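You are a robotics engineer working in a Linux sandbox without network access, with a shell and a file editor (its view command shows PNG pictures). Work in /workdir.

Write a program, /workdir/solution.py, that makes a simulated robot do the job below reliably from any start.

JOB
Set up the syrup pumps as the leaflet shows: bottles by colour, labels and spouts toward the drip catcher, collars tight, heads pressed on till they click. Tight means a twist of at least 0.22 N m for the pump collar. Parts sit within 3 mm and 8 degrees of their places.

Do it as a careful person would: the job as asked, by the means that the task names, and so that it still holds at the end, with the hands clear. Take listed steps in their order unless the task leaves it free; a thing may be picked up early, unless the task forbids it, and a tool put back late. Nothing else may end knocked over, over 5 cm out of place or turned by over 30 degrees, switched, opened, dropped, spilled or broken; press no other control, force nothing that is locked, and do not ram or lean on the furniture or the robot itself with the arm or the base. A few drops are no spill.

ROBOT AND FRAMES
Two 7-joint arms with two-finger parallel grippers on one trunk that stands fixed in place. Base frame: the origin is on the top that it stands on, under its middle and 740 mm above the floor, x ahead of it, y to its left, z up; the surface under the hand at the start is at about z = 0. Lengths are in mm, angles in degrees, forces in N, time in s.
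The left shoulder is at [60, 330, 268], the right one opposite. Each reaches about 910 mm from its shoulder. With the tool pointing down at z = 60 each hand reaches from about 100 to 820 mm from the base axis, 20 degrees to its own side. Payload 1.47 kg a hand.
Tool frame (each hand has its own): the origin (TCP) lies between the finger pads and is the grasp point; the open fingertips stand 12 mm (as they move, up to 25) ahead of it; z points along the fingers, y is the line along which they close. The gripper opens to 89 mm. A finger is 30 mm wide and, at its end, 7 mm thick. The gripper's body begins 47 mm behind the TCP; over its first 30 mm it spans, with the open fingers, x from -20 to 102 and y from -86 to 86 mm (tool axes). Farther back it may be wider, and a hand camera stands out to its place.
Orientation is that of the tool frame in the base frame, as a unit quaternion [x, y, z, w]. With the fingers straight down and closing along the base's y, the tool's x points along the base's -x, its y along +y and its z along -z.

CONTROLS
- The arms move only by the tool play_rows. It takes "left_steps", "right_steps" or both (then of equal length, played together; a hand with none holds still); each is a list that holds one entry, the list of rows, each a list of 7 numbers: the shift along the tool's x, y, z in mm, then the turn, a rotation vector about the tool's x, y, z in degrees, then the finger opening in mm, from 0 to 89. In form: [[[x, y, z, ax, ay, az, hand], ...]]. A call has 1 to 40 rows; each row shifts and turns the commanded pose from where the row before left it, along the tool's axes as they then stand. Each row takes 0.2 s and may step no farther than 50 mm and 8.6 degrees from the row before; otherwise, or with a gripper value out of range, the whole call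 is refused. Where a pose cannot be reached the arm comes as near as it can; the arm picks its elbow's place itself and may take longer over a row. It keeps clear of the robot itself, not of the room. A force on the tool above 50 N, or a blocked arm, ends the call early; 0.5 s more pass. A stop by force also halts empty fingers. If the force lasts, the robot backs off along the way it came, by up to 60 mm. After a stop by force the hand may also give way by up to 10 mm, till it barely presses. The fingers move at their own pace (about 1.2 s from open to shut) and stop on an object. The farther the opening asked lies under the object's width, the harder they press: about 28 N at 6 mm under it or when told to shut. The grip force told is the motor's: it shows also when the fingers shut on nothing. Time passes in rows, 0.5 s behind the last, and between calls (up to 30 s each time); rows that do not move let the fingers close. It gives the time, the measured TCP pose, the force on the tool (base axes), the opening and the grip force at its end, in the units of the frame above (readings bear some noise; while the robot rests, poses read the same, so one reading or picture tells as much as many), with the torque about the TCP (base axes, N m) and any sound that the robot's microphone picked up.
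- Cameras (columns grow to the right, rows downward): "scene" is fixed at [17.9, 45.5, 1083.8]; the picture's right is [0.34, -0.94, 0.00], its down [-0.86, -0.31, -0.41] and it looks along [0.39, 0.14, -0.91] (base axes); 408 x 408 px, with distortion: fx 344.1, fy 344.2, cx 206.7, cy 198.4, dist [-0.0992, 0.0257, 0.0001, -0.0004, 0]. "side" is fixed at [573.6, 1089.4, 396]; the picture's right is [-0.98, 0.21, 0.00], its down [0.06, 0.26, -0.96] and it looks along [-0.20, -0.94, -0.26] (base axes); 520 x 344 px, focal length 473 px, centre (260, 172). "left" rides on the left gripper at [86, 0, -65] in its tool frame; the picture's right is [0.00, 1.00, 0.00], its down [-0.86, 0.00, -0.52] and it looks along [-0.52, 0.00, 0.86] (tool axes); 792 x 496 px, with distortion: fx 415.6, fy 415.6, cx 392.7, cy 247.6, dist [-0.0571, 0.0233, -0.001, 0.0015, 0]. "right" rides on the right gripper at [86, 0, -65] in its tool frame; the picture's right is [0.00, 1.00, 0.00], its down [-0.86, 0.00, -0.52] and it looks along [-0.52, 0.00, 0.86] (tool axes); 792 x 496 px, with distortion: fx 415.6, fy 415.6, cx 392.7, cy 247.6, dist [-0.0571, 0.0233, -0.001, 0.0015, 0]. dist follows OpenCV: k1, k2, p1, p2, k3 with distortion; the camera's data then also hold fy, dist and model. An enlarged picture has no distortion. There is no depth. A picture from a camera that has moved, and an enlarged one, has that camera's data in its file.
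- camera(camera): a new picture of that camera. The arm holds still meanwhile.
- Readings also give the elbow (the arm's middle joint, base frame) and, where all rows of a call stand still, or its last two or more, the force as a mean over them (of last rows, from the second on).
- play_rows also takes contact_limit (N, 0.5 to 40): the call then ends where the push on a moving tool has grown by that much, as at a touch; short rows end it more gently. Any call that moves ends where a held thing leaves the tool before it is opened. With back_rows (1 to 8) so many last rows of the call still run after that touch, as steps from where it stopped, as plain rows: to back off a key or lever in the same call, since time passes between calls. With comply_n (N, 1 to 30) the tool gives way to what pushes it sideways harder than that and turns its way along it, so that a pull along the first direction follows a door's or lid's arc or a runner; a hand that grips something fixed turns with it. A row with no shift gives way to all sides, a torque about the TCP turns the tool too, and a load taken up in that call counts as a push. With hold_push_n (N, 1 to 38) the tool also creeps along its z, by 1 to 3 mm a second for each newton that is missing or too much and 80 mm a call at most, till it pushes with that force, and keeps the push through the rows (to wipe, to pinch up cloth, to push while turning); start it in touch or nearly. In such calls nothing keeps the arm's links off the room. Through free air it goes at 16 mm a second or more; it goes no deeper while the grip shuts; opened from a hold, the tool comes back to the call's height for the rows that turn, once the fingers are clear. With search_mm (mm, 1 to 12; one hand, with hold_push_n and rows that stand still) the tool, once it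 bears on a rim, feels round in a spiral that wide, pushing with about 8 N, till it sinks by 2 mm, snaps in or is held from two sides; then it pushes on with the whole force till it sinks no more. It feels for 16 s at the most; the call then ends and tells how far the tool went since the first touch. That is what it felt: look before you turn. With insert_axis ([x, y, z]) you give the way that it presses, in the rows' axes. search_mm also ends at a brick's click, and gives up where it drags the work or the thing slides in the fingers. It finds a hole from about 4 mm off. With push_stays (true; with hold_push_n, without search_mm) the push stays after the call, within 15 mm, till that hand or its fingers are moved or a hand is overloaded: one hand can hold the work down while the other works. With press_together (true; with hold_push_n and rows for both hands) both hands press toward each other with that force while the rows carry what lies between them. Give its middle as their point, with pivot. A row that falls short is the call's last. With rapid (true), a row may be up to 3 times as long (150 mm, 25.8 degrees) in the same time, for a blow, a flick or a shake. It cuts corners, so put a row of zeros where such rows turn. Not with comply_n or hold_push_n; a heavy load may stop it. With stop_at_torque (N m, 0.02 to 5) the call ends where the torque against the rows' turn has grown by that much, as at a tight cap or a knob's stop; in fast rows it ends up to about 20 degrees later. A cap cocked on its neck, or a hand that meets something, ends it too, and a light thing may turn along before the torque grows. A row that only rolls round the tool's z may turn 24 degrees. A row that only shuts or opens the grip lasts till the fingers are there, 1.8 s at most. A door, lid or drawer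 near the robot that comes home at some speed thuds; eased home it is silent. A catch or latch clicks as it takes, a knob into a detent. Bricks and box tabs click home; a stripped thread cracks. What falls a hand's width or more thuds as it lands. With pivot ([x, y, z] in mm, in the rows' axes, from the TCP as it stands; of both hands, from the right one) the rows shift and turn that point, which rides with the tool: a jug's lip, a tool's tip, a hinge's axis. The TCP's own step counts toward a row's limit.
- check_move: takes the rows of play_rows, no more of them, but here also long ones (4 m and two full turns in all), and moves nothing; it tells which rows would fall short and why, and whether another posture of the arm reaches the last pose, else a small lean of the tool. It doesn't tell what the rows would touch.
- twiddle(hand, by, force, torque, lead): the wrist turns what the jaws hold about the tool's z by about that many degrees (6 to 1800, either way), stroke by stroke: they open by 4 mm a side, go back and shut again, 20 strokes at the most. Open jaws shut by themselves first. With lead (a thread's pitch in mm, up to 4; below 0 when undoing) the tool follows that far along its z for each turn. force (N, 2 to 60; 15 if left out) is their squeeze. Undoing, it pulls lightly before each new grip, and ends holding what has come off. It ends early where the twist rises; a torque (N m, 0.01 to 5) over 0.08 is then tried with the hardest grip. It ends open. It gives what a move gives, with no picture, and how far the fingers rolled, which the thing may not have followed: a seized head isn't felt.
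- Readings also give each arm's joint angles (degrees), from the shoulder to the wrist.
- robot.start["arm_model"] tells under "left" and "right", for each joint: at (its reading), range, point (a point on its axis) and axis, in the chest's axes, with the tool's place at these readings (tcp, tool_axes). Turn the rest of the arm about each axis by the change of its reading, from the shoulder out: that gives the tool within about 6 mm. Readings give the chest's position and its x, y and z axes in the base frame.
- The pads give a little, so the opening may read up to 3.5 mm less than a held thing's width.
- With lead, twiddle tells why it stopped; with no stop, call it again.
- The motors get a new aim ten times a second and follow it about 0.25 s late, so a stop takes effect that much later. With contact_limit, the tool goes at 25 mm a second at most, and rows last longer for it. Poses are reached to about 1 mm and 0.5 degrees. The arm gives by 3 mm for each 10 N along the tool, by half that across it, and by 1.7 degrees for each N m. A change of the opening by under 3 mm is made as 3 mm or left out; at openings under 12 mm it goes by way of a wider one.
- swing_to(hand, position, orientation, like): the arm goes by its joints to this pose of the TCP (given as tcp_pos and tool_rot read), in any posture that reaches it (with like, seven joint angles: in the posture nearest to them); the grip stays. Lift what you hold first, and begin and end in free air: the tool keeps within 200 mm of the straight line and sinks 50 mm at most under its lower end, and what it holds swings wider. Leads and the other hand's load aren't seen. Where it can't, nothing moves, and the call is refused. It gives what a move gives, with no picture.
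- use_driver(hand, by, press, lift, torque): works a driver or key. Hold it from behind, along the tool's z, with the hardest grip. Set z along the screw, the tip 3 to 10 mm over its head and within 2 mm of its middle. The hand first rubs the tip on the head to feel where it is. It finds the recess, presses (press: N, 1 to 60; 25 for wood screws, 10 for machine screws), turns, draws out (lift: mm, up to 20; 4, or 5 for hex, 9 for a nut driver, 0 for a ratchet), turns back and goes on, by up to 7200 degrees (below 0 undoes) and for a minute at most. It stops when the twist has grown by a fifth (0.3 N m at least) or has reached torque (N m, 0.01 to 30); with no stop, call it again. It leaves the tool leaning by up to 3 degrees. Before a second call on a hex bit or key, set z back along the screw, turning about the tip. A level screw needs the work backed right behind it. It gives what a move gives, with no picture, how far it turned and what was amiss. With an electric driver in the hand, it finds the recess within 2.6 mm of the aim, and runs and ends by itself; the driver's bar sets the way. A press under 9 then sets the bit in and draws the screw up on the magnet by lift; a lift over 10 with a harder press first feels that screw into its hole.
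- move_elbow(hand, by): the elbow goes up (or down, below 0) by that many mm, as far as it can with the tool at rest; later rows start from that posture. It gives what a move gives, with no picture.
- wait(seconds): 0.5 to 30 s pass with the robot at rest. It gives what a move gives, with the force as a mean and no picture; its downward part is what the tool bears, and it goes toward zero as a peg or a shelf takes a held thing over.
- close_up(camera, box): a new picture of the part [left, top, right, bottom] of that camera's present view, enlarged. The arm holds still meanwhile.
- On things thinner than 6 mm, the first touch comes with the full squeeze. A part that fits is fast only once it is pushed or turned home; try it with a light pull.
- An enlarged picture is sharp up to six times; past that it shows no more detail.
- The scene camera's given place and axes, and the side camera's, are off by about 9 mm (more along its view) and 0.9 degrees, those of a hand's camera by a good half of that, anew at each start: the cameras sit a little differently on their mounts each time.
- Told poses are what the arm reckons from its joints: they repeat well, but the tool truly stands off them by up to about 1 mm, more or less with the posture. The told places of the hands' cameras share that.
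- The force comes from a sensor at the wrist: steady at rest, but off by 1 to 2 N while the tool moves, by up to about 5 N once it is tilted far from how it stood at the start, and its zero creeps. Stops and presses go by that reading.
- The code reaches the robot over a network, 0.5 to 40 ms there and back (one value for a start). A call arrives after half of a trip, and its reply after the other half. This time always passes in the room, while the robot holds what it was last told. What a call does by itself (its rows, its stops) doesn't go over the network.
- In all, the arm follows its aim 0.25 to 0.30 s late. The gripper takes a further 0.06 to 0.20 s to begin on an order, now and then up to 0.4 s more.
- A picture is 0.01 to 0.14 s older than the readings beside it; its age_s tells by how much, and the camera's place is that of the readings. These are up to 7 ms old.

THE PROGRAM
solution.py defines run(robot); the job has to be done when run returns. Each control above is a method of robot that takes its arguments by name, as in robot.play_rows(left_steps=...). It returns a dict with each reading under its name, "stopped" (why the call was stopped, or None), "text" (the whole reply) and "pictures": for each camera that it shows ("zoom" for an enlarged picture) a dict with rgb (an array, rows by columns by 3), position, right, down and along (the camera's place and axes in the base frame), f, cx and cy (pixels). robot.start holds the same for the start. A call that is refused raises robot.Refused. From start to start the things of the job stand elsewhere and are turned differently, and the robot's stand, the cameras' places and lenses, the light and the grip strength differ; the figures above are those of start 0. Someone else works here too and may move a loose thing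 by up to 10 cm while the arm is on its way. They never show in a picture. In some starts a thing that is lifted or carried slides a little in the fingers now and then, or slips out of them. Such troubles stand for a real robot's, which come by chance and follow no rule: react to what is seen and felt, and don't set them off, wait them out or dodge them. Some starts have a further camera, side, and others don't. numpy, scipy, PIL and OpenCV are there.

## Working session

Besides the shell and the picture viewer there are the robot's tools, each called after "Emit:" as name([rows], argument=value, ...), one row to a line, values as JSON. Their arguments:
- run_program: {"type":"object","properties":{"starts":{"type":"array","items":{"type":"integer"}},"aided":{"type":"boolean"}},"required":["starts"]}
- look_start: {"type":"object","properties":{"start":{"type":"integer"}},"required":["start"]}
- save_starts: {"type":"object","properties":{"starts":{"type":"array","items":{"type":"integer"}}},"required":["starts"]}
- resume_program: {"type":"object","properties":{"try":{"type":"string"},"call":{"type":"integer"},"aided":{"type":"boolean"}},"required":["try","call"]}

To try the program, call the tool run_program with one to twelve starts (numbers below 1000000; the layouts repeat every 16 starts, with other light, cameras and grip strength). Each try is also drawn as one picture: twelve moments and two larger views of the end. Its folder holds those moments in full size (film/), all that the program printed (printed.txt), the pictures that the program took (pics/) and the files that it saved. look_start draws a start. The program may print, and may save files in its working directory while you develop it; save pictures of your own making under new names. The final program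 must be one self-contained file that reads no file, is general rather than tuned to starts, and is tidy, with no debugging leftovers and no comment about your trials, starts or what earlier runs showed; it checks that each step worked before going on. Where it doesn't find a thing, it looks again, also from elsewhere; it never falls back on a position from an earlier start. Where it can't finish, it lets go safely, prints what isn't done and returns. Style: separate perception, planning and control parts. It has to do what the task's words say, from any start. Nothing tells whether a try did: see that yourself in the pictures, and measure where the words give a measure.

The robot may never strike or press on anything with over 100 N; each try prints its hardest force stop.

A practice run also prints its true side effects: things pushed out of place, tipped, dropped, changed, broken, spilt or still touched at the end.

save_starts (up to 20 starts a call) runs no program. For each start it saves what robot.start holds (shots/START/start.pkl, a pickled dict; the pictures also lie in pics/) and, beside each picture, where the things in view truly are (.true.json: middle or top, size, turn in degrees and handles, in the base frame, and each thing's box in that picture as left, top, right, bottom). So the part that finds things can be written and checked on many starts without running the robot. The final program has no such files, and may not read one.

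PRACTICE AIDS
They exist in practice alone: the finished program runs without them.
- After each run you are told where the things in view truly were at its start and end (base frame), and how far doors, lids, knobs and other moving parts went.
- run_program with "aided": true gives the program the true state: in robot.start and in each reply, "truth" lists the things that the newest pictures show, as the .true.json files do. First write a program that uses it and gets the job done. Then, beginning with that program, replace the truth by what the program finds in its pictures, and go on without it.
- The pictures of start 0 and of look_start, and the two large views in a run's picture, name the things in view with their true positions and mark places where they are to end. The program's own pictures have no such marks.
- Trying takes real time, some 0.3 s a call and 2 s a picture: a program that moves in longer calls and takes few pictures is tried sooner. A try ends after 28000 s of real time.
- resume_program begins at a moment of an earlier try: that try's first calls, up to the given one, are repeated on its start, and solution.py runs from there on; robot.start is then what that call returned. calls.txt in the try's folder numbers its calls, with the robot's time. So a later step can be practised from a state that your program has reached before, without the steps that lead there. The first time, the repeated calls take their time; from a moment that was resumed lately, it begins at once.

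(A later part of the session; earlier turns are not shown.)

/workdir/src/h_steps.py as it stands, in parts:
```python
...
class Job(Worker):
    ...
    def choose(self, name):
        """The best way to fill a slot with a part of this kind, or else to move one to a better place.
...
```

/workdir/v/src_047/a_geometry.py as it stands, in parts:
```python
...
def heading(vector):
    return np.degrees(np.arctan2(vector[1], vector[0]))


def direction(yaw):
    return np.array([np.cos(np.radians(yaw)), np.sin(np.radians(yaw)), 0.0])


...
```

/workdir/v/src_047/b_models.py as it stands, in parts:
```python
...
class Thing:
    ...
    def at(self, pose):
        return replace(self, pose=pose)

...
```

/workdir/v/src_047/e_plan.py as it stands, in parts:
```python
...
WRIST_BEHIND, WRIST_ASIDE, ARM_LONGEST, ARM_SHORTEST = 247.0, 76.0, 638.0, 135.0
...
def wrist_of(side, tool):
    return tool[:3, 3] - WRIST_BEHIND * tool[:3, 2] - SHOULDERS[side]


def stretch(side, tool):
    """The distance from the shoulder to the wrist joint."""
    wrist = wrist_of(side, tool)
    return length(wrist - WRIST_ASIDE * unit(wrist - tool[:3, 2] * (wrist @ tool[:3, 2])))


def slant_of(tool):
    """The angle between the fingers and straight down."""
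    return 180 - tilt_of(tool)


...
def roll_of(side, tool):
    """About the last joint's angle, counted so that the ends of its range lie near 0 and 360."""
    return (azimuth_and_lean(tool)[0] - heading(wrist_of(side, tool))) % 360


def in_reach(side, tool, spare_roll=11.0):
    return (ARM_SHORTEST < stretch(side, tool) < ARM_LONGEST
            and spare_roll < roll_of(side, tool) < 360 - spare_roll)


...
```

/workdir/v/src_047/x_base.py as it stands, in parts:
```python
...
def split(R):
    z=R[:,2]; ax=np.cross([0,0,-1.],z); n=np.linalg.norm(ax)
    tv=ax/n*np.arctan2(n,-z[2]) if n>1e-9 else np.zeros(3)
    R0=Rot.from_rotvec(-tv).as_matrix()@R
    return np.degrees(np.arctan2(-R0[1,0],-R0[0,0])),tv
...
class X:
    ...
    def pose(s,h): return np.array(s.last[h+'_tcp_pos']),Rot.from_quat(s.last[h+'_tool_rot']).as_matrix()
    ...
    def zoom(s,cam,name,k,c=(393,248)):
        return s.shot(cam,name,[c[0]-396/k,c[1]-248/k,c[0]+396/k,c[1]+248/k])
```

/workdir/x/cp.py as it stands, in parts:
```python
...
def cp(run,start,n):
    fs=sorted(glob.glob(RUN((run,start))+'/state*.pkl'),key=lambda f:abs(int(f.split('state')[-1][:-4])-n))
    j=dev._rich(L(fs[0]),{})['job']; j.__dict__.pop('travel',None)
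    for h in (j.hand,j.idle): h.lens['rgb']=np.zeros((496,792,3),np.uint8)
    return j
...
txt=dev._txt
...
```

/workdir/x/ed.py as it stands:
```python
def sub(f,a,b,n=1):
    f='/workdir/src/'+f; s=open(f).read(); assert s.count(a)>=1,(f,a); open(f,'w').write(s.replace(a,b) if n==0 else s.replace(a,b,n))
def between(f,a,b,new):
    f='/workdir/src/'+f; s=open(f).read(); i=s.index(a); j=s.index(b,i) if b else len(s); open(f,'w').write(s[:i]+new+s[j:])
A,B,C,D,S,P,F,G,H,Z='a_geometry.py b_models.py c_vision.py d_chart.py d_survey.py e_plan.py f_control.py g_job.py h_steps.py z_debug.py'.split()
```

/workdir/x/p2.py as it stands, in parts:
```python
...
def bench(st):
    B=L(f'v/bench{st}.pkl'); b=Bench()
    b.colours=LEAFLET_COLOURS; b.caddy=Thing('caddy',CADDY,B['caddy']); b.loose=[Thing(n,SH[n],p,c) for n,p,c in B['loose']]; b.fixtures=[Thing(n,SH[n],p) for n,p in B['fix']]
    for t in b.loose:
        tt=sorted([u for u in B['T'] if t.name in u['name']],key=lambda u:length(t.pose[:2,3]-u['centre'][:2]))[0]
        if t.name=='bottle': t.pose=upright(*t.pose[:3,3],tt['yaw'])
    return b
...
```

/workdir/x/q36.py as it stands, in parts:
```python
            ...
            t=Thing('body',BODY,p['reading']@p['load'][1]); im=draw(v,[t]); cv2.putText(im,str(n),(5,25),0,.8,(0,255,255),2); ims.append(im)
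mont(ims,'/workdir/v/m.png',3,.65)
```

```bash
cd /workdir/x; sed -n 543,558p ../runs/047_start40/log.txt | cut -c1-220; python3 - <<'E'
from ed import *
sub(P,'''def in_reach(side, tool, spare_roll=11.0):
    return (ARM_SHORTEST < stretch(side, tool) < ARM_LONGEST
            and spare_roll < roll_of(side, tool) < 360 - spare_roll)
''','''def keeps_elbow_up(side, tool):
    """With the fingers leaning far, or away from the shoulder, the wrist may straighten and the elbow swing out."""
    return slant_of(tool) < 36 and tool[:3, 2] @ direction(heading(wrist_of(side, tool))) < 0.12


def in_reach(side, tool, spare_roll=11.0):
    """Whether the arm can take up the pose. The right one has the wall beside it, so its elbow has to stay up."""
    return (ARM_SHORTEST < stretch(side, tool) < ARM_LONGEST and spare_roll < roll_of(side, tool) < 360 - spare_roll
            and (side == "left" or keeps_elbow_up(side, tool)))
''')
E
cd ..; cat build.py | head -40; python3 build.py dev; cd x; cat > q46.py <<'E'
from cp import *
import time
for run,st,n,name in ((47,40,618,'spring'),(30,21,540,'spring'),(23,26,440,'head')):
    try:
        j=cp(run,st,n)
    except Exception as e:
        print(run,st,'no cp',e); continue
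    print(run,st,[txt(p) for p in j.bench.loose if p.name==name])
    t=time.time()
    try:
        p=j.choose(name); print('->',p.side,txt(p.part),slant_of(p.grasp),slant_of(p.release),txt(p.part.at(p.place)),p.pocket,p.cost)
    except Exception as e: print('exc',repr(e))
    print(time.time()-t)
E
OMP_NUM_THREADS=1 timeout 550 python3 q46.py
```

```text
  v618 step ((put in (spring 1)))
 #620 1446s l 26r  at [366.2 587.1 400.6] F[ 0.7 -0.6 -0.2] T[0.08 0.08 0.02] op 88.8/0.0 J[10, -19, -40, 102, -12, 92, 12] 
 #622 1454s l 36r  at [-286.9  677.3  420.9] F[ 0.7 -0.6 -0.2] T[0.09 0.08 0.02] op 20.4/0.0 J[-16, -16, -105, 77, -16, 98, 11] 
 #624 1457s r 14r  at [ -34.3 -464.4  380.4] F[0.6 0.3 0.3] T[-0.06  0.09  0.  ] op 19.9/0.1 J[-58, -71, -21, 132, -22, 116, -41] 
 #626 1463s r 28r  at [ 165.9 -204.   380.4] F[-0.1  0.1  0.2] T[-0.01  0.    0.  ] op 19.9/0.0 J[38, -59, 5, 134, 4, 105, -98] 
 #628 1467s r 15r  at [260.1  15.6 400.3] F[0.3 0.1 0.9] T[-0.03  0.05  0.01] op 19.9/0.1 J[9, -20, 41, 103, 13, 92, -12] 
  v629 plan <spring [352.   9.  10.] 134 tilt 90 ax 134> right t180 l60 [-20.  -0.  27.] pick s30 r246 rel s60 r214 [325.  75.   0.] None 51.73
 #631 1471s r 18r  at [308.3  55.   95.3] F[0.5 0.2 0.4] T[ 0.    0.07 -0.02] op 34.0/0.1 J[24, 27, 50, 116, -49, 73, -34] 
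 #632 1472s r 2r  at [315.1  47.1  78.7] F[0.2 0.2 1.1] T[ 0.04  0.09 -0.03] op 34.0/0.0 J[24, 28, 48, 118, -50, 70, -33] 
 #633 1475s r 14r {'contact_limit': 6} at [334.5  28.2  30.7] F[ 0.3 -0.3  0.6] T[ 0.07  0.08 -0.01] op 34.0/0.1 J[24, 32, 44, 120, -57, 65, -30] 
 #634 1477s r 1r  at [333.8  28.3  31. ] F[0.5 0.3 1. ] T[ 0.01  0.12 -0.04] op 21.1/16.6 J[24, 32, 44, 120, -57, 65, -30] 
 #635 1479s r 4r  at [334.2  27.9  71.1] F[0.2 0.3 0.7] T[ 0.    0.07 -0.02] op 21.1/16.7 J[21, 26, 47, 120, -52, 67, -34] 
 #637 1481s r 7r  at [328.7  38.4  71.5] F[0.9 0.2 0.4] T[-0.04  0.16  0.01] op 21.1/16.6 J[7, 10, 46, 142, -56, 19, -9] 
 #638 1483s r 7r  at [322.1  50.7  79.8] F[ 1.1 -0.2  0.4] T[-0.04  0.12  0.12] op 21.1/16.8 J[-35, 45, 74, 142, -156, 15, 89] 
 #639 1485s r 3r  at [325.4  53.6  78.3] F[0.9 0.1 0.7] T[-0.08  0.1   0.08] op 21.1/16.2 J[-39, 59, 73, 142, -166, 18, 93] {'stopped': 'row 3 (right hand): the arm was blocked (forearm on something outside)', 'the right
  v639 SETBACK the right arm was stopped (stopped in row 3 (right hand): the arm was blocked (forearm on something outside))
"build.py [dev main.py [state.pkl]] : concatenates src into solution.py; without arguments the debug hooks are stripped"
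import sys,glob,re,base64
parts=[open(f).read().rstrip('\n')+'\n' for f in sorted(glob.glob('/workdir/src/[a-h]_*.py'))]
text=''.join(parts)
if len(sys.argv)>1:
    text+=open('/workdir/src/z_debug.py').read()
    st=[a for a in sys.argv[2:] if a.endswith('.pkl')]
    text+='\nSTATE=%r\n'%(open(st[0],'rb').read() if st else None)
    text+=''.join(open(a).read() for a in sys.argv[2:] if a.endswith('.py'))
else:
    text=''.join(l for l in text.splitlines(True) if not re.match(r'\s*(LOG|KEEP|NOTE|CHECKPOINT|CHECKED)\(',l))
open('/workdir/solution.py','w').write(text)
compile(text,'solution.py','exec'); print(len(text.splitlines()),'lines')
2938 lines
47 40 ['<spring [476.  59.   0.] -0>', '<spring [215. 131.   0.] -0>', '<spring [352.   9.  10.] 134 tilt 90 ax 134>']
  v0 plan <spring [352.   9.  10.] 134 tilt 90 ax 134> left t-90 l90 [-18.   0.  13.] pick s0 r91 rel s15 r233 [300. -63.  10.] None 26.96
-> left <spring [352.   9.  10.] 134 tilt 90 ax 134> 0.0 15.000000000006594 <spring [300. -63.  10.] -180 tilt 90 ax -90> None 26.959527803520693
29.336599111557007
30 21 ['<spring [ -56. -339.   10.] -59 tilt 90 ax 121>']
  v0 not possible <spring [ -56. -339.   10.] -59 tilt 90 ax 121> left t0 l30 [-17.   0.  33.] pick s60 r239 rel s30 r239 [ 225. -175.    0.] 19.35 False
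  v0 not possible <spring [ -56. -339.   10.] -59 tilt 90 ax 121> left t0 l30 [-17.   0.  33.] pick s60 r239 rel s30 r233 [ 300. -175.    0.] 19.38 False
  v0 not possible <spring [ -56. -339.   10.] -59 tilt 90 ax 121> left t0 l30 [-17.   0.  33.] pick s60 r239 rel s30 r246 [ 300. -175.    0.] 19.41 False
  v0 not possible <spring [ -56. -339.   10.] -59 tilt 90 ax 121> left t0 l30 [-17.   0.  33.] pick s60 r239 rel s30 r226 [ 225. -175.    0.] 19.47 False
  v0 not possible <spring [ -56. -339.   10.] -59 tilt 90 ax 121> left t0 l30 [-17.   0.  33.] pick s60 r239 rel s30 r252 [ 225. -175.    0.] 19.49 False
  v0 not possible <spring [ -56. -339.   10.] -59 tilt 90 ax 121> left t0 l30 [-17.   0.  33.] pick s60 r239 rel s30 r260 [ 300. -175.    0.] 19.54 False
  v0 not possible <spring [ -56. -339.   10.] -59 tilt 90 ax 121> left t0 l30 [-17.   0.  33.] pick s60 r239 rel s30 r267 [ 225. -175.    0.] 19.63 False
  v0 not possible <spring [ -56. -339.   10.] -59 tilt 90 ax 121> left t0 l30 [-17.   0.  33.] pick s60 r239 rel s30 r275 [ 300. -175.    0.] 19.69 False
  v0 not possible <spring [ -56. -339.   10.] -59 tilt 90 ax 121> left t0 l30 [-17.   0.  33.] pick s60 r239 rel s30 r282 [ 225. -175.    0.] 19.78 False
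  v0 not possible <spring [ -56. -339.   10.] -59 tilt 90 ax 121> left t0 l30 [-17.   0.  33.] pick s60 r239 rel s30 r291 [ 300. -175.    0.] 19.85 False
  v0 not possible <spring [ -56. -339.   10.] -59 tilt 90 ax 121> left t0 l30 [-17.   0.  33.] pick s60 r239 rel s30 r231 [150.  50.   0.] 19.96 False
  v0 not possible <spring [ -56. -339.   10.] -59 tilt 90 ax 121> left t0 l30 [-17.   0.  33.] pick s60 r239 rel s30 r308 [ 300. -175.    0.] 20.02 False
  v0 not possible <spring [ -56. -339.   10.] -59 tilt 90 ax 121> left t0 l30 [-17.   0.  33.] pick s60 r239 rel s30 r214 [ 225. -175.    0.] 20.20 False
  v0 not possible <spring [ -56. -339.   10.] -59 tilt 90 ax 121> left t0 l30 [-17.   0.  33.] pick s60 r239 rel s30 r129 [ 350. -125.    0.] 20.42 False
  v0 not possible <spring [ -56. -339.   10.] -59 tilt 90 ax 121> left t0 l30 [-17.   0.  33.] pick s60 r239 rel s30 r178 [150.  50.   0.] 20.57 False
  v0 not possible <spring [ -56. -339.   10.] -59 tilt 90 ax 121> left t0 l30 [-17.   0.  33.] pick s60 r239 rel s30 r219 [150.  50.   0.] 20.74 False
  v0 not possible <spring [ -56. -339.   10.] -59 tilt 90 ax 121> left t0 l30 [-17.   0.  33.] pick s60 r239 rel s30 r337 [ 350. -125.    0.] 20.76 False
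  v0 not possible <spring [ -56. -339.   10.] -59 tilt 90 ax 121> left t0 l30 [-17.   0.  33.] pick s60 r239 rel s30 r142 [ 350. -125.    0.] 20.83 False
  v0 not possible <spring [ -56. -339.   10.] -59 tilt 90 ax 121> left t0 l30 [-17.   0.  33.] pick s60 r239 rel s30 r88 [ 350. -125.    0.] 20.94 False
  v0 not possible <spring [ -56. -339.   10.] -59 tilt 90 ax 121> left t0 l30 [-17.   0.  33.] pick s60 r239 rel s30 r72 [ 350. -125.    0.] 21.00 False
  v0 not possible <spring [ -56. -339.   10.] -59 tilt 90 ax 121> left t0 l30 [-17.   0.  33.] pick s60 r239 rel s30 r154 [ 350. -125.    0.] 23.10 False
  v0 not possible <spring [ -56. -339.   10.] -59 tilt 90 ax 121> left t0 l30 [-17.   0.  33.] pick s60 r239 rel s30 r242 [150.  50.   0.] 23.67 False
  v0 not possible <spring [ -56. -339.   10.] -59 tilt 90 ax 121> left t0 l30 [-17.   0.  33.] pick s60 r239 rel s30 r269 [150.  50.   0.] 23.85 False
  v0 not possible <spring [ -56. -339.   10.] -59 tilt 90 ax 121> left t0 l30 [-17.   0.  33.] pick s60 r239 rel s30 r168 [150.  50.   0.] 23.94 False
  v0 not possible <spring [ -56. -339.   10.] -59 tilt 90 ax 121> left t0 l30 [-17.   0.  33.] pick s60 r239 rel s60 r317 [112. 150.  10.] 40.14 False
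  v0 not possible <spring [ -56. -339.   10.] -59 tilt 90 ax 121> right t-124 l90 [-20.  10.  12.] pick s34 r194 rel s11 r51 [ 362. -150.   10.] 73.81 False
  v0 plan <spring [ -56. -339.   10.] -59 tilt 90 ax 121> right t-124 l90 [-20.  10.  12.] pick s34 r194 rel s4 r60 [ 362. -150.   10.] None 73.84
-> right <spring [ -56. -339.   10.] -59 tilt 90 ax 121> 34.00000000000003 3.999999999999119 <spring [ 362. -150.   10.] -90 tilt 90 ax 180> None 73.83946923192103
120.37731790542603
23 26 ['<head [  31. -208.    0.] 178>']
exc AttributeError("'Job' object has no attribute 'mishaps'")
14.40652322769165
```

```bash
cd /workdir; python3 build.py dev runs/047_start40/state618.pkl; ls runs/047_start40/state6*; sed -n 616,620p runs/047_start40/calls.txt | cut -c1-150; cp -r src v/src_048
```

```text
2938 lines
runs/047_start40/state618.pkl
616 1419.1 s check_move
617 1422.9 s play_rows
618 1422.9 s close_up
619 1440.1 s check_move
620 1445.8 s play_rows
```

Emit:
resume_program(try="047_start40", call=618, aided=true)

```text
start 40: the program ran to its end; ended at 1803 s after 197 calls; force stops 0; side effects: none; picture: runs/048_start40/film.png
truly, at the start (base frame, mm): syrup caddy middle [359.0, 340.0, 17.0], turned -56.0 degrees; drip catcher middle [325.0, -113.0, 9.0], turned -135.0 degrees; syrup bottle middle [587.0, 447.0, 64.0], turned -34.0 degrees; pump body middle [754.0, 328.0, 99.0], turned -149.0 degrees; pump spring middle [477.0, 59.0, 12.0], turned 53.0 degrees; syrup bottle middle [715.0, 506.0, 64.0], turned 67.0 degrees; pump body middle [698.0, 295.0, 99.0], turned -149.0 degrees; pump spring middle [216.0, 130.0, 12.0], turned 8.0 degrees; syrup bottle middle [467.0, 441.0, 64.0], turned 146.0 degrees; pump body middle [642.0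, 261.0, 99.0], turned -149.0 degrees; pump spring middle [306.0, 14.0, 12.0], turned -43.0 degrees; pump collar middle [256.0, 233.0, 10.0], turned 173.0 degrees; pump collar middle [163.0, 258.0, 10.0], turned 143.0 degrees; pump collar middle [80.0, 142.0, 10.0], turned -103.0 degrees; pump head middle [453.0, 118.0, 14.0], turned 117.0 degrees; pump head middle [199.0, 1.0, 14.0], turned -108.0 degrees
truly, at the end (base frame, mm): syrup caddy middle [359.0, 340.0, 17.0], turned -56.0 degrees; drip catcher middle [327.0, 318.0, 17.0], turned -56.0 degrees; syrup bottle middle [339.0, 429.0, 74.0], turned -56.0 degrees; pump body middle [435.0, 287.0, 108.0], turned -159.0 degrees; pump spring middle [338.0, 428.0, 157.0], turned 102.0 degrees; syrup bottle middle [386.0, 358.0, 74.0], turned -55.0 degrees; pump body middle [338.0, 428.0, 108.0], turned -127.0 degrees; pump spring middle [435.0, 286.0, 157.0], turned 57.0 degrees; syrup bottle middle [434.0, 287.0, 74.0], turned -56.0 degrees; pump body middle [387.0, 357.0, 108.0], turned -131.0 degrees; pump spring middle [387.0, 357.0, 157.0], turned 152.0 degrees; pump collar middle [386.0, 358.0, 135.0], turned -162.0 degrees; pump collar middle [434.0, 287.0, 135.0], turned 170.0 degrees; pump collar middle [339.0, 429.0, 135.0], turned -20.0 degrees; pump head middle [322.0, 417.0, 184.0], turned -55.0 degrees; pump head middle [371.0, 346.0, 184.0], turned -54.0 degrees
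```

```bash
cd /workdir; grep -n "plan\|SETBACK\|step\|END" runs/048_start40/log.txt | cut -c1-200; cat runs/048_start40/printed.txt | tail -5
```

```text
2:  v618 step ((put in (spring 1)))
3:  v619 plan <spring [352.   9.  10.] 134 tilt 90 ax 134> left t-90 l90 [-18.   0.  13.] pick s0 r91 rel s15 r233 [300. -63.  10.] None 26.96
26:  v643 step ((put in (spring 1)))
27:  v644 plan <spring [299. -87.  10.] 89 tilt 90 ax 90> left t180 l60 [-20.   0.  27.] pick s30 r318 rel s60 r322 [325.  75.   0.] None 14.80
43:  v660 step ((put in (spring 1)))
44:  v661 plan <spring [325.  75.   0.] 75> left t45 l0 [-0. -0. 29.] 1 1.67
69:  v680 step ((put in (spring 0)))
70:  v681 plan <spring [476.  59.   0.] -0> left t90 l0 [-0. -0. 29.] 0 2.35
90:  v697 step ((put in (spring 2)))
91:  v698 plan <spring [215. 131.   0.] -0> left t120 l12 [ 2. -3. 29.] 2 8.82
113:  v714 step ((put in (head 1)))
114:  v715 plan <head [216.  -6.   0.] -108> left t-120 l0 [ 0.  0. 29.] 1 2.02
140:  v732 step ((fasten (head 1)))
156:  v745 step ((put in (head 0)))
157:  v746 plan <head [435. 108.   0.] 117> left t60 l0 [-0. -0. 29.] 0 4.51
183:  v763 step ((fasten (head 0)))
201:  v778 step ((put in (head 2)))
202:  v779 plan <head [ 173. -120.    0.] 9> left t90 l0 [-0. -0. 29.] 2 4.24
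240:  v798 step ((fasten (head 2)))
258:  v815 END () 0
```

View /workdir/runs/048_start40/film.png

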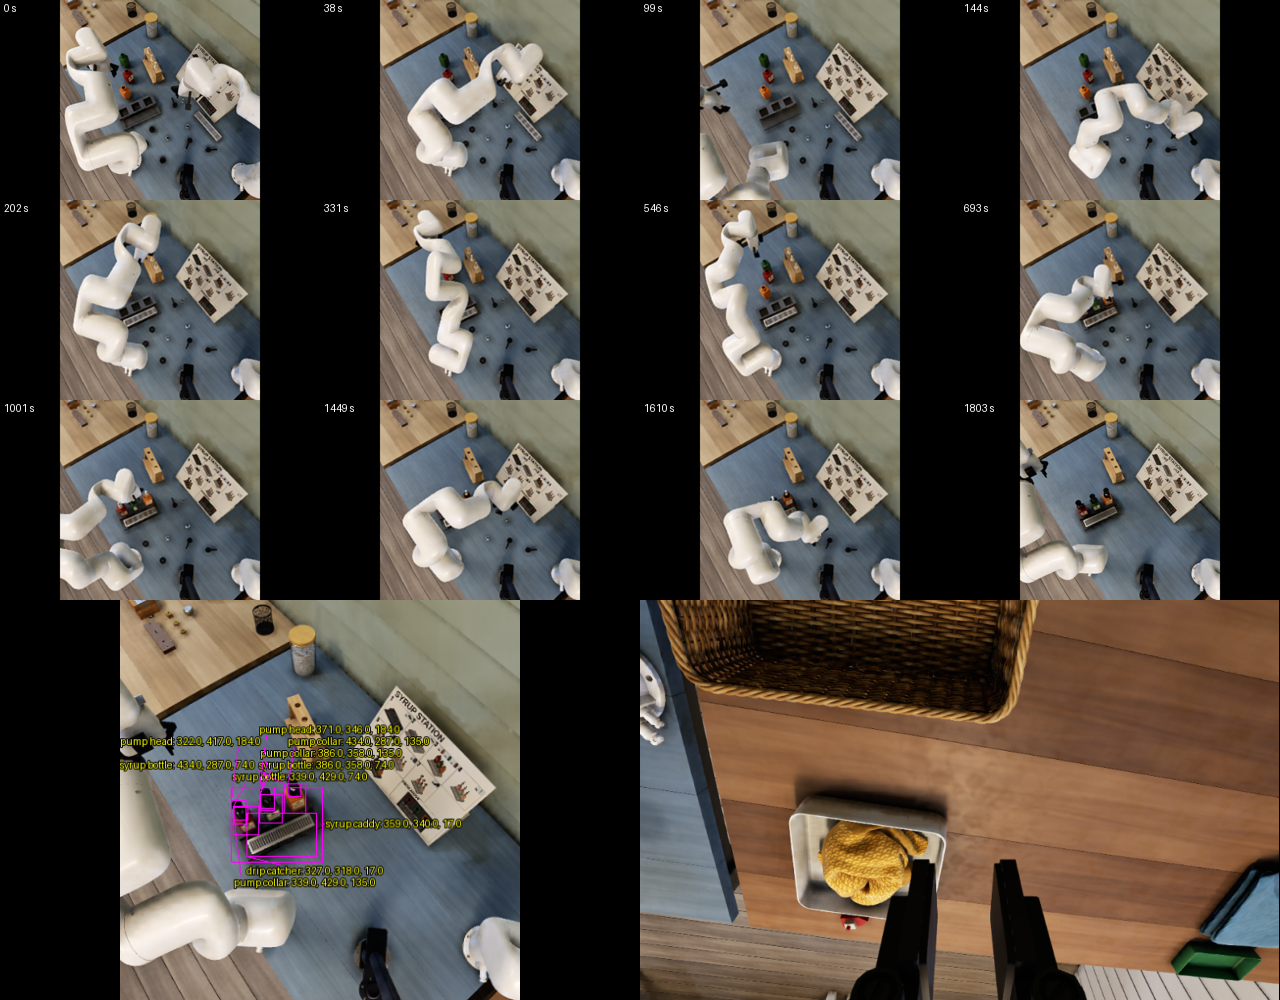

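```bash
cd /workdir; python3 build.py; awk 'length>120{print FILENAME": "FNR}' solution.py; grep -n "NOTE\|TRUE\|LOG(\|KEEP\|CHECK\|HELD\|open(\|pickle\|truth" solution.py; python3 - <<'E'
import ast,re,collections
src=open('/workdir/solution.py').read(); t=ast.parse(src)
words=collections.Counter(re.findall(r'[A-Za-z_]\w*',src))
names=[]
for n in ast.walk(t):
    if isinstance(n,(ast.FunctionDef,ast.ClassDef)): names.append(n.name)
for n in t.body:
    if isinstance(n,ast.Assign):
        for x in n.targets:
            names+= [y.id for y in ast.walk(x) if isinstance(y,ast.Name)]
    if isinstance(n,(ast.Import,ast.ImportFrom)): names+=[(a.asname or a.name) for a in n.names]
print('once only:',[n for n in names if words[n]<2 and not n.startswith('__')])
# unused args and locals
for f in ast.walk(t):
    if isinstance(f,ast.FunctionDef):
        loads={x.id for x in ast.walk(f) if isinstance(x,ast.Name) and isinstance(x.ctx,ast.Load)}
        st={x.id for x in ast.walk(f) if isinstance(x,ast.Name) and isinstance(x.ctx,ast.Store)}|{a.arg for a in f.args.args}
        un=[s for s in st-loads if s not in('self','_')]
        if un: print(f.name,f.lineno,un)
E
sed -n 1,40p solution.py; grep -n "^# [A-Z]" solution.py | grep -n -i ":# \(Geo\|Mod\|Perc\|Plan\|Contr\|The job\)"; grep -n -i "start [0-9]\|trial\|practice\|run 0\|earlier\|debug" solution.py
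```

```text
2802 lines
once only: []
grasps 1577 ['part']
"""Sets up the syrup station as its leaflet shows.

The parts of this file: geometry, models of the things, perception, planning,
control, and the job itself. Lengths are in mm, angles in degrees, forces in N.
A pose is a 4 x 4 matrix.
"""
import collections
import contextlib
import itertools
from dataclasses import dataclass, field, replace
from functools import cache, cached_property

import cv2
import numpy as np
from scipy import ndimage
from scipy.optimize import least_squares
from scipy.spatial.transform import Rotation
from scipy.stats import qmc


# =============================================================================
# Geometry
# =============================================================================

UP = np.array([0.0, 0.0, 1.0])
inverse = np.linalg.inv
length = np.linalg.norm


def unit(vectors):
    vectors = np.asarray(vectors, float)
    return vectors / np.maximum(length(vectors, axis=-1, keepdims=True), 1e-9)


def twist(x=0.0, y=0.0, z=0.0, about_x=0.0, about_y=0.0, about_z=0.0):
    """The pose of a shift and a rotation vector."""
    pose = np.eye(4)
    pose[:3, :3] = cv2.Rodrigues(np.radians([about_x, about_y, about_z], dtype=float))[0]
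    pose[:3, 3] = x, y, z
    return pose
1:22:# Geometry
2:98:# Models of the things
4:420:# Perception: pictures, and fitting a model's edges to them
5:719:# Perception: searching the table
8:1109:# Perception: what stands where on the table
9:1320:# Planning: grasps, places to look from, and routes between them
12:1881:# Control: one hand with its camera
13:2075:# Control: looking, taking and carrying
15:2390:# The job
799:def new_patches(views, earlier, come, gone):
800:    """Where the views show something that earlier ones from the same places lack, these things aside.
804:    pairs = [(view, old) for view in views for old in earlier if length(untwist(inverse(view.told) @ old.told)) < 6]
```

```bash
cd /workdir; cp solution.py v/final_049.py; md5sum solution.py
```

```text
7ca82238250c074c97360b164d699329  solution.py
```

Emit:
run_program(starts=[208,209,210,211,212,213,214,215], aided=false)

```text
start 208: the program ran to its end; ended at 1619 s after 720 calls; force stops 0; side effects: none; picture: runs/049_start208/film.png
truly, at the start (base frame, mm): syrup caddy middle [282.0, 255.0, 17.0], turned -29.0 degrees; drip catcher middle [350.0, -138.0, 9.0], turned -109.0 degrees; syrup bottle middle [450.0, 520.0, 64.0], turned 22.0 degrees; pump body middle [703.0, 416.0, 99.0], turned -158.0 degrees; pump spring middle [469.0, 153.0, 12.0], turned 165.0 degrees; syrup bottle middle [547.0, 492.0, 64.0], turned -101.0 degrees; pump body middle [642.0, 392.0, 99.0], turned -158.0 degrees; pump spring middle [380.0, 71.0, 12.0], turned 176.0 degrees; syrup bottle middle [325.0, 447.0, 64.0], turned -58.0 degrees; pump body middle [582.0, 368.0, 99.0], turned -158.0 degrees; pump spring middle [202.0, 125.0, 12.0], turned 64.0 degrees; pump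 collar middle [119.0, 165.0, 10.0], turned 163.0 degrees; pump collar middle [157.0, 84.0, 10.0], turned 109.0 degrees; pump collar middle [171.0, -63.0, 10.0], turned 52.0 degrees; pump head middle [290.0, 27.0, 14.0], turned -122.0 degrees; pump head middle [234.0, -92.0, 14.0], turned 136.0 degrees
truly, at the end (base frame, mm): syrup caddy middle [282.0, 255.0, 17.0], turned -29.0 degrees; drip catcher middle [264.0, 222.0, 17.0], turned -29.0 degrees; syrup bottle middle [224.0, 325.0, 74.0], turned -29.0 degrees; pump body middle [372.0, 241.0, 108.0], turned 128.0 degrees; pump spring middle [225.0, 325.0, 157.0], turned -177.0 degrees; syrup bottle middle [299.0, 284.0, 74.0], turned -29.0 degrees; pump body middle [299.0, 283.0, 108.0], turned 179.0 degrees; pump spring middle [299.0, 283.0, 157.0], turned -152.0 degrees; syrup bottle middle [372.0, 242.0, 74.0], turned -29.0 degrees; pump body middle [224.0, 325.0, 108.0], turned -170.0 degrees; pump spring middle [371.0, 241.0, 157.0], turned 113.0 degrees; pump collar middle [372.0, 242.0, 135.0], turned -144.0 degrees; pump collar middle [224.0, 325.0, 135.0], turned -7.0 degrees; pump collar middle [299.0, 284.0, 135.0], turned 104.0 degrees; pump head middle [289.0, 266.0, 184.0], turned -28.0 degrees; pump head middle [215.0, 308.0, 184.0], turned -29.0 degrees
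Setback: the left arm was stopped (stopped in row 18 (left hand): the held thing left the tool).
Setback: the left arm was stopped (stopped in row 4 (left hand): the held thing left the tool).
Setback: the left arm was stopped (stopped in row 4 (left hand): the held thing left the tool).
The pumps are set up.

start 209: the program ran to its end; ended at 1248 s after 502 calls; force stops 1, the hardest at 50 N; side effects: none; picture: runs/049_start209/film.png
truly, at the start (base frame, mm): syrup caddy middle [424.0, 93.0, 17.0], turned -140.0 degrees; drip catcher middle [290.0, -148.0, 9.0], turned -135.0 degrees; syrup bottle middle [526.0, 479.0, 64.0], turned -120.0 degrees; pump body middle [642.0, 428.0, 99.0], turned -129.0 degrees; pump spring middle [270.0, 115.0, 12.0], turned 139.0 degrees; syrup bottle middle [611.0, 563.0, 64.0], turned 20.0 degrees; pump body middle [601.0, 377.0, 99.0], turned -129.0 degrees; pump spring middle [276.0, -40.0, 12.0], turned 57.0 degrees; syrup bottle middle [445.0, 427.0, 64.0], turned 68.0 degrees; pump body middle [560.0, 327.0, 99.0], turned -129.0 degrees; pump spring middle [441.0, -144.0, 12.0], turned -102.0 degrees; pump collar middle [197.0, 182.0, 10.0], turned -103.0 degrees; pump collar middle [40.0, 98.0, 10.0], turned -147.0 degrees; pump collar middle [78.0, -70.0, 10.0], turned 97.0 degrees; pump head middle [204.0, 25.0, 14.0], turned -136.0 degrees; pump head middle [217.0, -97.0, 14.0], turned -160.0 degrees
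truly, at the end (base frame, mm): syrup caddy middle [424.0, 93.0, 17.0], turned -140.0 degrees; drip catcher middle [399.0, 122.0, 17.0], turned -140.0 degrees; syrup bottle middle [511.0, 122.0, 74.0], turned -140.0 degrees; pump body middle [379.0, 13.0, 108.0], turned 173.0 degrees; pump spring middle [511.0, 122.0, 157.0], turned 162.0 degrees; syrup bottle middle [446.0, 68.0, 74.0], turned -140.0 degrees; pump body middle [446.0, 67.0, 108.0], turned -174.0 degrees; pump spring middle [445.0, 67.0, 157.0], turned 82.0 degrees; syrup bottle middle [380.0, 13.0, 74.0], turned -140.0 degrees; pump body middle [512.0, 122.0, 108.0], turned -157.0 degrees; pump spring middle [379.0, 13.0, 157.0], turned -93.0 degrees; pump collar middle [511.0, 122.0, 135.0], turned -95.0 degrees; pump collar middle [380.0, 13.0, 135.0], turned -39.0 degrees; pump collar middle [446.0, 68.0, 135.0], turned 119.0 degrees; pump head middle [499.0, 137.0, 184.0], turned -139.0 degrees; pump head middle [433.0, 83.0, 184.0], turned -141.0 degrees
The pumps are set up.

start 210: the program ran to its end; ended at 1122 s after 465 calls; force stops 0; side effects: none; picture: runs/049_start210/film.png
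truly, at the start (base frame, mm): syrup caddy middle [219.0, 241.0, 17.0], turned -123.0 degrees; drip catcher middle [255.0, -184.0, 9.0], turned -135.0 degrees; syrup bottle middle [380.0, 426.0, 64.0], turned -163.0 degrees; pump body middle [690.0, 282.0, 99.0], turned -149.0 degrees; pump spring middle [397.0, 0.0, 12.0], turned -7.0 degrees; syrup bottle middle [288.0, 499.0, 64.0], turned -95.0 degrees; pump body middle [634.0, 249.0, 99.0], turned -149.0 degrees; pump spring middle [129.0, 70.0, 12.0], turned -123.0 degrees; syrup bottle middle [393.0, 135.0, 64.0], turned -131.0 degrees; pump body middle [578.0, 216.0, 99.0], turned -149.0 degrees; pump spring middle [317.0, 16.0, 12.0], turned 115.0 degrees; pump collar middle [345.0, 67.0, 10.0], turned 28.0 degrees; pump collar middle [103.0, 7.0, 10.0], turned 37.0 degrees; pump collar middle [58.0, -113.0, 10.0], turned -155.0 degrees; pump head middle [249.0, -76.0, 14.0], turned -112.0 degrees; pump head middle [154.0, -106.0, 14.0], turned -130.0 degrees
truly, at the end (base frame, mm): syrup caddy middle [219.0, 241.0, 17.0], turned -123.0 degrees; drip catcher middle [188.0, 263.0, 17.0], turned -123.0 degrees; syrup bottle middle [294.0, 295.0, 74.0], turned -123.0 degrees; pump body middle [200.0, 151.0, 108.0], turned 163.0 degrees; pump spring middle [247.0, 224.0, 157.0], turned 4.0 degrees; syrup bottle middle [247.0, 224.0, 74.0], turned -123.0 degrees; pump body middle [293.0, 295.0, 108.0], turned -155.0 degrees; pump spring middle [200.0, 152.0, 157.0], turned -97.0 degrees; syrup bottle middle [200.0, 152.0, 74.0], turned -123.0 degrees; pump body middle [247.0, 224.0, 108.0], turned -167.0 degrees; pump spring middle [293.0, 295.0, 157.0], turned 156.0 degrees; pump collar middle [247.0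, 224.0, 135.0], turned 28.0 degrees; pump collar middle [200.0, 152.0, 135.0], turned -5.0 degrees; pump collar middle [294.0, 295.0, 135.0], turned -80.0 degrees; pump head middle [230.0, 235.0, 184.0], turned -122.0 degrees; pump head middle [183.0, 162.0, 183.0], turned -123.0 degrees
The pumps are set up.

start 211: the program ran to its end; ended at 1134 s after 483 calls; force stops 0; side effects: none; picture: runs/049_start211/film.png
truly, at the start (base frame, mm): syrup caddy middle [444.0, 181.0, 17.0], turned -156.0 degrees; drip catcher middle [325.0, -113.0, 9.0], turned -135.0 degrees; syrup bottle middle [410.0, 453.0, 64.0], turned -5.0 degrees; pump body middle [719.0, 392.0, 99.0], turned -137.0 degrees; pump spring middle [186.0, 228.0, 12.0], turned 21.0 degrees; syrup bottle middle [715.0, 598.0, 64.0], turned -125.0 degrees; pump body middle [671.0, 348.0, 99.0], turned -137.0 degrees; pump spring middle [302.0, 250.0, 12.0], turned 72.0 degrees; syrup bottle middle [509.0, 386.0, 64.0], turned -48.0 degrees; pump body middle [623.0, 304.0, 99.0], turned -137.0 degrees; pump spring middle [35.0, 163.0, 12.0], turned -126.0 degrees; pump collar middle [195.0, 127.0, 10.0], turned 101.0 degrees; pump collar middle [100.0, 133.0, 10.0], turned -39.0 degrees; pump collar middle [116.0, 55.0, 10.0], turned -85.0 degrees; pump head middle [282.0, 43.0, 14.0], turned -151.0 degrees; pump head middle [204.0, -38.0, 14.0], turned -170.0 degrees
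truly, at the end (base frame, mm): syrup caddy middle [444.0, 181.0, 17.0], turned -156.0 degrees; drip catcher middle [428.0, 216.0, 17.0], turned -156.0 degrees; syrup bottle middle [536.0, 186.0, 74.0], turned -156.0 degrees; pump body middle [380.0, 117.0, 108.0], turned -171.0 degrees; pump spring middle [536.0, 186.0, 157.0], turned 28.0 degrees; syrup bottle middle [458.0, 151.0, 74.0], turned -156.0 degrees; pump body middle [535.0, 185.0, 108.0], turned -160.0 degrees; pump spring middle [459.0, 152.0, 157.0], turned 64.0 degrees; syrup bottle middle [380.0, 117.0, 74.0], turned -156.0 degrees; pump body middle [458.0, 152.0, 108.0], turned -157.0 degrees; pump spring middle [379.0, 117.0, 157.0], turned -68.0 degrees; pump collar middle [458.0, 151.0, 135.0], turned 130.0 degrees; pump collar middle [380.0, 117.0, 135.0], turned 2.0 degrees; pump collar middle [536.0, 186.0, 135.0], turned -40.0 degrees; pump head middle [528.0, 204.0, 184.0], turned -158.0 degrees; pump head middle [450.0, 170.0, 184.0], turned -156.0 degrees
The pumps are set up.

start 212: the program ran to its end; ended at 1371 s after 611 calls; force stops 0; side effects: none; picture: runs/049_start212/film.png
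truly, at the start (base frame, mm): syrup caddy middle [365.0, 234.0, 17.0], turned -5.0 degrees; drip catcher middle [343.0, -111.0, 9.0], turned -132.0 degrees; syrup bottle middle [551.0, 471.0, 64.0], turned 52.0 degrees; pump body middle [732.0, 355.0, 99.0], turned -122.0 degrees; pump spring middle [517.0, 80.0, 12.0], turned -77.0 degrees; syrup bottle middle [751.0, 533.0, 64.0], turned -53.0 degrees; pump body middle [698.0, 300.0, 99.0], turned -122.0 degrees; pump spring middle [237.0, -129.0, 12.0], turned 163.0 degrees; syrup bottle middle [427.0, 457.0, 64.0], turned 115.0 degrees; pump body middle [663.0, 245.0, 99.0], turned -122.0 degrees; pump spring middle [141.0, 184.0, 12.0], turned -125.0 degrees; pump collar middle [221.0, 94.0, 10.0], turned -103.0 degrees; pump collar middle [80.0, 136.0, 10.0], turned -22.0 degrees; pump collar middle [144.0, -62.0, 10.0], turned 42.0 degrees; pump head middle [318.0, 2.0, 14.0], turned -137.0 degrees; pump head middle [213.0, -8.0, 14.0], turned -61.0 degrees
truly, at the end (base frame, mm): syrup caddy middle [365.0, 234.0, 17.0], turned -5.0 degrees; drip catcher middle [362.0, 195.0, 17.0], turned 175.0 degrees; syrup bottle middle [283.0, 273.0, 74.0], turned -4.0 degrees; pump body middle [453.0, 259.0, 108.0], turned -143.0 degrees; pump spring middle [283.0, 272.0, 157.0], turned -68.0 degrees; syrup bottle middle [368.0, 265.0, 74.0], turned -5.0 degrees; pump body middle [284.0, 272.0, 108.0], turned -132.0 degrees; pump spring middle [368.0, 266.0, 157.0], turned -143.0 degrees; syrup bottle middle [453.0, 259.0, 74.0], turned -5.0 degrees; pump body middle [368.0, 265.0, 108.0], turned -127.0 degrees; pump spring middle [453.0, 258.0, 157.0], turned -71.0 degrees; pump collar middle [368.0, 265.0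, 135.0], turned -74.0 degrees; pump collar middle [453.0, 259.0, 135.0], turned 32.0 degrees; pump collar middle [283.0, 273.0, 135.0], turned 85.0 degrees; pump head middle [282.0, 252.0, 184.0], turned -4.0 degrees; pump head middle [366.0, 245.0, 184.0], turned -6.0 degrees
Setback: the left arm was stopped (stopped in row 7 (left hand): the held thing left the tool).
Setback: the left arm was stopped (stopped in row 6 (left hand): the held thing left the tool).
The pumps are set up.

start 213: the program ran to its end; ended at 1354 s after 565 calls; force stops 0; side effects: none; picture: runs/049_start213/film.png
truly, at the start (base frame, mm): syrup caddy middle [394.0, 207.0, 17.0], turned -138.0 degrees; drip catcher middle [295.0, -147.0, 9.0], turned 41.0 degrees; syrup bottle middle [593.0, 452.0, 64.0], turned 49.0 degrees; pump body middle [716.0, 374.0, 99.0], turned -127.0 degrees; pump spring middle [266.0, 321.0, 12.0], turned -26.0 degrees; syrup bottle middle [559.0, 532.0, 64.0], turned 62.0 degrees; pump body middle [677.0, 322.0, 99.0], turned -127.0 degrees; pump spring middle [521.0, 133.0, 12.0], turned -51.0 degrees; syrup bottle middle [446.0, 448.0, 64.0], turned -93.0 degrees; pump body middle [639.0, 270.0, 99.0], turned -127.0 degrees; pump spring middle [257.0, 59.0, 12.0], turned 178.0 degrees; pump collar middle [155.0, 251.0, 10.0], turned 133.0 degrees; pump collar middle [182.0, 139.0, 10.0], turned -21.0 degrees; pump collar middle [22.0, 101.0, 10.0], turned -103.0 degrees; pump head middle [387.0, -5.0, 14.0], turned 80.0 degrees; pump head middle [240.0, -37.0, 14.0], turned -174.0 degrees
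truly, at the end (base frame, mm): syrup caddy middle [394.0, 207.0, 17.0], turned -138.0 degrees; drip catcher middle [369.0, 236.0, 17.0], turned 42.0 degrees; syrup bottle middle [480.0, 239.0, 74.0], turned -138.0 degrees; pump body middle [352.0, 126.0, 108.0], turned -167.0 degrees; pump spring middle [351.0, 126.0, 157.0], turned -58.0 degrees; syrup bottle middle [416.0, 183.0, 74.0], turned -138.0 degrees; pump body middle [481.0, 239.0, 108.0], turned -142.0 degrees; pump spring middle [416.0, 182.0, 157.0], turned -66.0 degrees; syrup bottle middle [352.0, 125.0, 74.0], turned -138.0 degrees; pump body middle [416.0, 183.0, 108.0], turned -141.0 degrees; pump spring middle [480.0, 239.0, 157.0], turned -140.0 degrees; pump collar middle [352.0, 125.0, 135.0], turned 100.0 degrees; pump collar middle [416.0, 183.0, 135.0], turned 3.0 degrees; pump collar middle [480.0, 239.0, 135.0], turned -35.0 degrees; pump head middle [467.0, 253.0, 184.0], turned -136.0 degrees; pump head middle [404.0, 198.0, 184.0], turned -142.0 degrees
Setback: the fingers did not close on the collar.
The pumps are set up.

start 214: the program ran to its end; ended at 1601 s after 697 calls; force stops 0; side effects: none; picture: runs/049_start214/film.png
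truly, at the start (base frame, mm): syrup caddy middle [382.0, 278.0, 17.0], turned -49.0 degrees; drip catcher middle [346.0, -102.0, 9.0], turned -123.0 degrees; syrup bottle middle [612.0, 557.0, 64.0], turned 169.0 degrees; pump body middle [748.0, 387.0, 99.0], turned -124.0 degrees; pump spring middle [185.0, 134.0, 12.0], turned 60.0 degrees; syrup bottle middle [818.0, 474.0, 64.0], turned 177.0 degrees; pump body middle [711.0, 334.0, 99.0], turned -124.0 degrees; pump spring middle [502.0, 28.0, 12.0], turned 88.0 degrees; syrup bottle middle [494.0, 361.0, 64.0], turned 69.0 degrees; pump body middle [675.0, 280.0, 99.0], turned -124.0 degrees; pump spring middle [189.0, 224.0, 12.0], turned 79.0 degrees; pump collar middle [303.0, 47.0, 10.0], turned -128.0 degrees; pump collar middle [101.0, 72.0, 10.0], turned 35.0 degrees; pump collar middle [158.0, 34.0, 10.0], turned 152.0 degrees; pump head middle [279.0, -28.0, 14.0], turned -130.0 degrees; pump head middle [201.0, -56.0, 14.0], turned 116.0 degrees
truly, at the end (base frame, mm): syrup caddy middle [382.0, 278.0, 17.0], turned -49.0 degrees; drip catcher middle [353.0, 253.0, 17.0], turned -49.0 degrees; syrup bottle middle [352.0, 363.0, 74.0], turned -49.0 degrees; pump body middle [463.0, 234.0, 108.0], turned -138.0 degrees; pump spring middle [352.0, 363.0, 157.0], turned 126.0 degrees; syrup bottle middle [407.0, 299.0, 74.0], turned -48.0 degrees; pump body middle [352.0, 364.0, 108.0], turned -76.0 degrees; pump spring middle [407.0, 299.0, 157.0], turned 123.0 degrees; syrup bottle middle [462.0, 234.0, 74.0], turned -51.0 degrees; pump body middle [407.0, 299.0, 108.0], turned -122.0 degrees; pump spring middle [463.0, 234.0, 157.0], turned 103.0 degrees; pump collar middle [407.0, 299.0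, 135.0], turned -98.0 degrees; pump collar middle [462.0, 234.0, 135.0], turned 98.0 degrees; pump collar middle [352.0, 363.0, 135.0], turned 39.0 degrees; pump head middle [392.0, 286.0, 184.0], turned -49.0 degrees; pump head middle [336.0, 351.0, 184.0], turned -52.0 degrees
Setback: the fingers did not close on the spring.
Setback: the left arm was stopped (stopped in row 8 (left hand): the held thing left the tool).
The pumps are set up.

start 215: the program ran to its end; ended at 1342 s after 529 calls; force stops 0; side effects: none; picture: runs/049_start215/film.png
truly, at the start (base frame, mm): syrup caddy middle [380.0, 199.0, 17.0], turned -119.0 degrees; drip catcher middle [359.0, -91.0, 9.0], turned -127.0 degrees; syrup bottle middle [572.0, 399.0, 64.0], turned 52.0 degrees; pump body middle [751.0, 353.0, 99.0], turned -139.0 degrees; pump spring middle [551.0, 297.0, 12.0], turned -28.0 degrees; syrup bottle middle [504.0, 529.0, 64.0], turned 109.0 degrees; pump body middle [702.0, 310.0, 99.0], turned -139.0 degrees; pump spring middle [596.0, 212.0, 12.0], turned -100.0 degrees; syrup bottle middle [458.0, 430.0, 64.0], turned 51.0 degrees; pump body middle [653.0, 268.0, 99.0], turned -139.0 degrees; pump spring middle [158.0, 258.0, 12.0], turned 157.0 degrees; pump collar middle [108.0, 149.0, 10.0], turned -60.0 degrees; pump collar middle [151.0, -2.0, 10.0], turned 2.0 degrees; pump collar middle [167.0, -170.0, 10.0], turned -176.0 degrees; pump head middle [311.0, 2.0, 14.0], turned -140.0 degrees; pump head middle [219.0, 70.0, 14.0], turned -162.0 degrees
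truly, at the end (base frame, mm): syrup caddy middle [380.0, 199.0, 17.0], turned -119.0 degrees; drip catcher middle [346.0, 217.0, 17.0], turned -119.0 degrees; syrup bottle middle [450.0, 257.0, 74.0], turned -119.0 degrees; pump body middle [368.0, 109.0, 108.0], turned -178.0 degrees; pump spring middle [408.0, 184.0, 157.0], turned -46.0 degrees; syrup bottle middle [409.0, 183.0, 74.0], turned -119.0 degrees; pump body middle [450.0, 257.0, 108.0], turned -151.0 degrees; pump spring middle [449.0, 257.0, 157.0], turned -92.0 degrees; syrup bottle middle [367.0, 109.0, 74.0], turned -119.0 degrees; pump body middle [408.0, 184.0, 108.0], turned -164.0 degrees; pump spring middle [368.0, 109.0, 157.0], turned 143.0 degrees; pump collar middle [367.0, 109.0, 135.0], turned -35.0 degrees; pump collar middle [409.0, 183.0, 135.0], turned 110.0 degrees; pump collar middle [450.0, 257.0, 135.0], turned -123.0 degrees; pump head middle [391.0, 194.0, 184.0], turned -119.0 degrees; pump head middle [433.0, 267.0, 184.0], turned -120.0 degrees
The pumps are set up.
```

```bash
cd /workdir; ls runs/049_start208 runs/049_start208/film | head -40; cat > x/endm.py <<'E'
import sys,glob,cv2,numpy as np
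run=sys.argv[1]; tiles=[]
for d in sorted(glob.glob(f'/workdir/runs/{run}_start*')):
    z=sorted(glob.glob(d+'/pics/*zoom.png'),key=lambda f:int(f.split('/')[-1].split('_')[0]))[-1]
    a=cv2.imread(z); s=300/max(a.shape[:2]); a=cv2.resize(a,None,fx=s,fy=s,interpolation=cv2.INTER_AREA)
    t=np.zeros((300,640,3),np.uint8); t[:a.shape[0],:a.shape[1]]=a
    f=cv2.imread(d+'/film.png'); 
    e=sorted(glob.glob(d+'/film/*'))
    t[:,300:640]=cv2.resize(cv2.imread(e[-1])[110:330,40:290] if len(sys.argv)<3 else f[600:,100:540],(340,300),interpolation=cv2.INTER_CUBIC)
    cv2.putText(t,d[-3:],(4,20),0,.7,(0,255,255),2); tiles.append(t)
while len(tiles)%2: tiles.append(tiles[0]*0)
cv2.imwrite('/workdir/v/m.png',np.vstack([np.hstack(tiles[i:i+2]) for i in range(0,len(tiles),2)]))
E
python3 x/endm.py 049; grep -c twiddle runs/049_start*/calls.txt; tail -5 runs/049_start209/printed.txt
```

```text
runs/049_start208:
calls.txt
film
film.png
pics
printed.txt
solution.py

runs/049_start208/film:
00_0s.png
01_48s.png
02_105s.png
03_157s.png
04_245s.png
05_313s.png
06_434s.png
07_561s.png
08_809s.png
09_1253s.png
10_1402s.png
11_1619s.png
runs/049_start208/calls.txt:7
runs/049_start209/calls.txt:7
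runs/049_start210/calls.txt:6
runs/049_start211/calls.txt:6
runs/049_start212/calls.txt:6
runs/049_start213/calls.txt:6
runs/049_start214/calls.txt:7
runs/049_start215/calls.txt:8
The pumps are set up.
```

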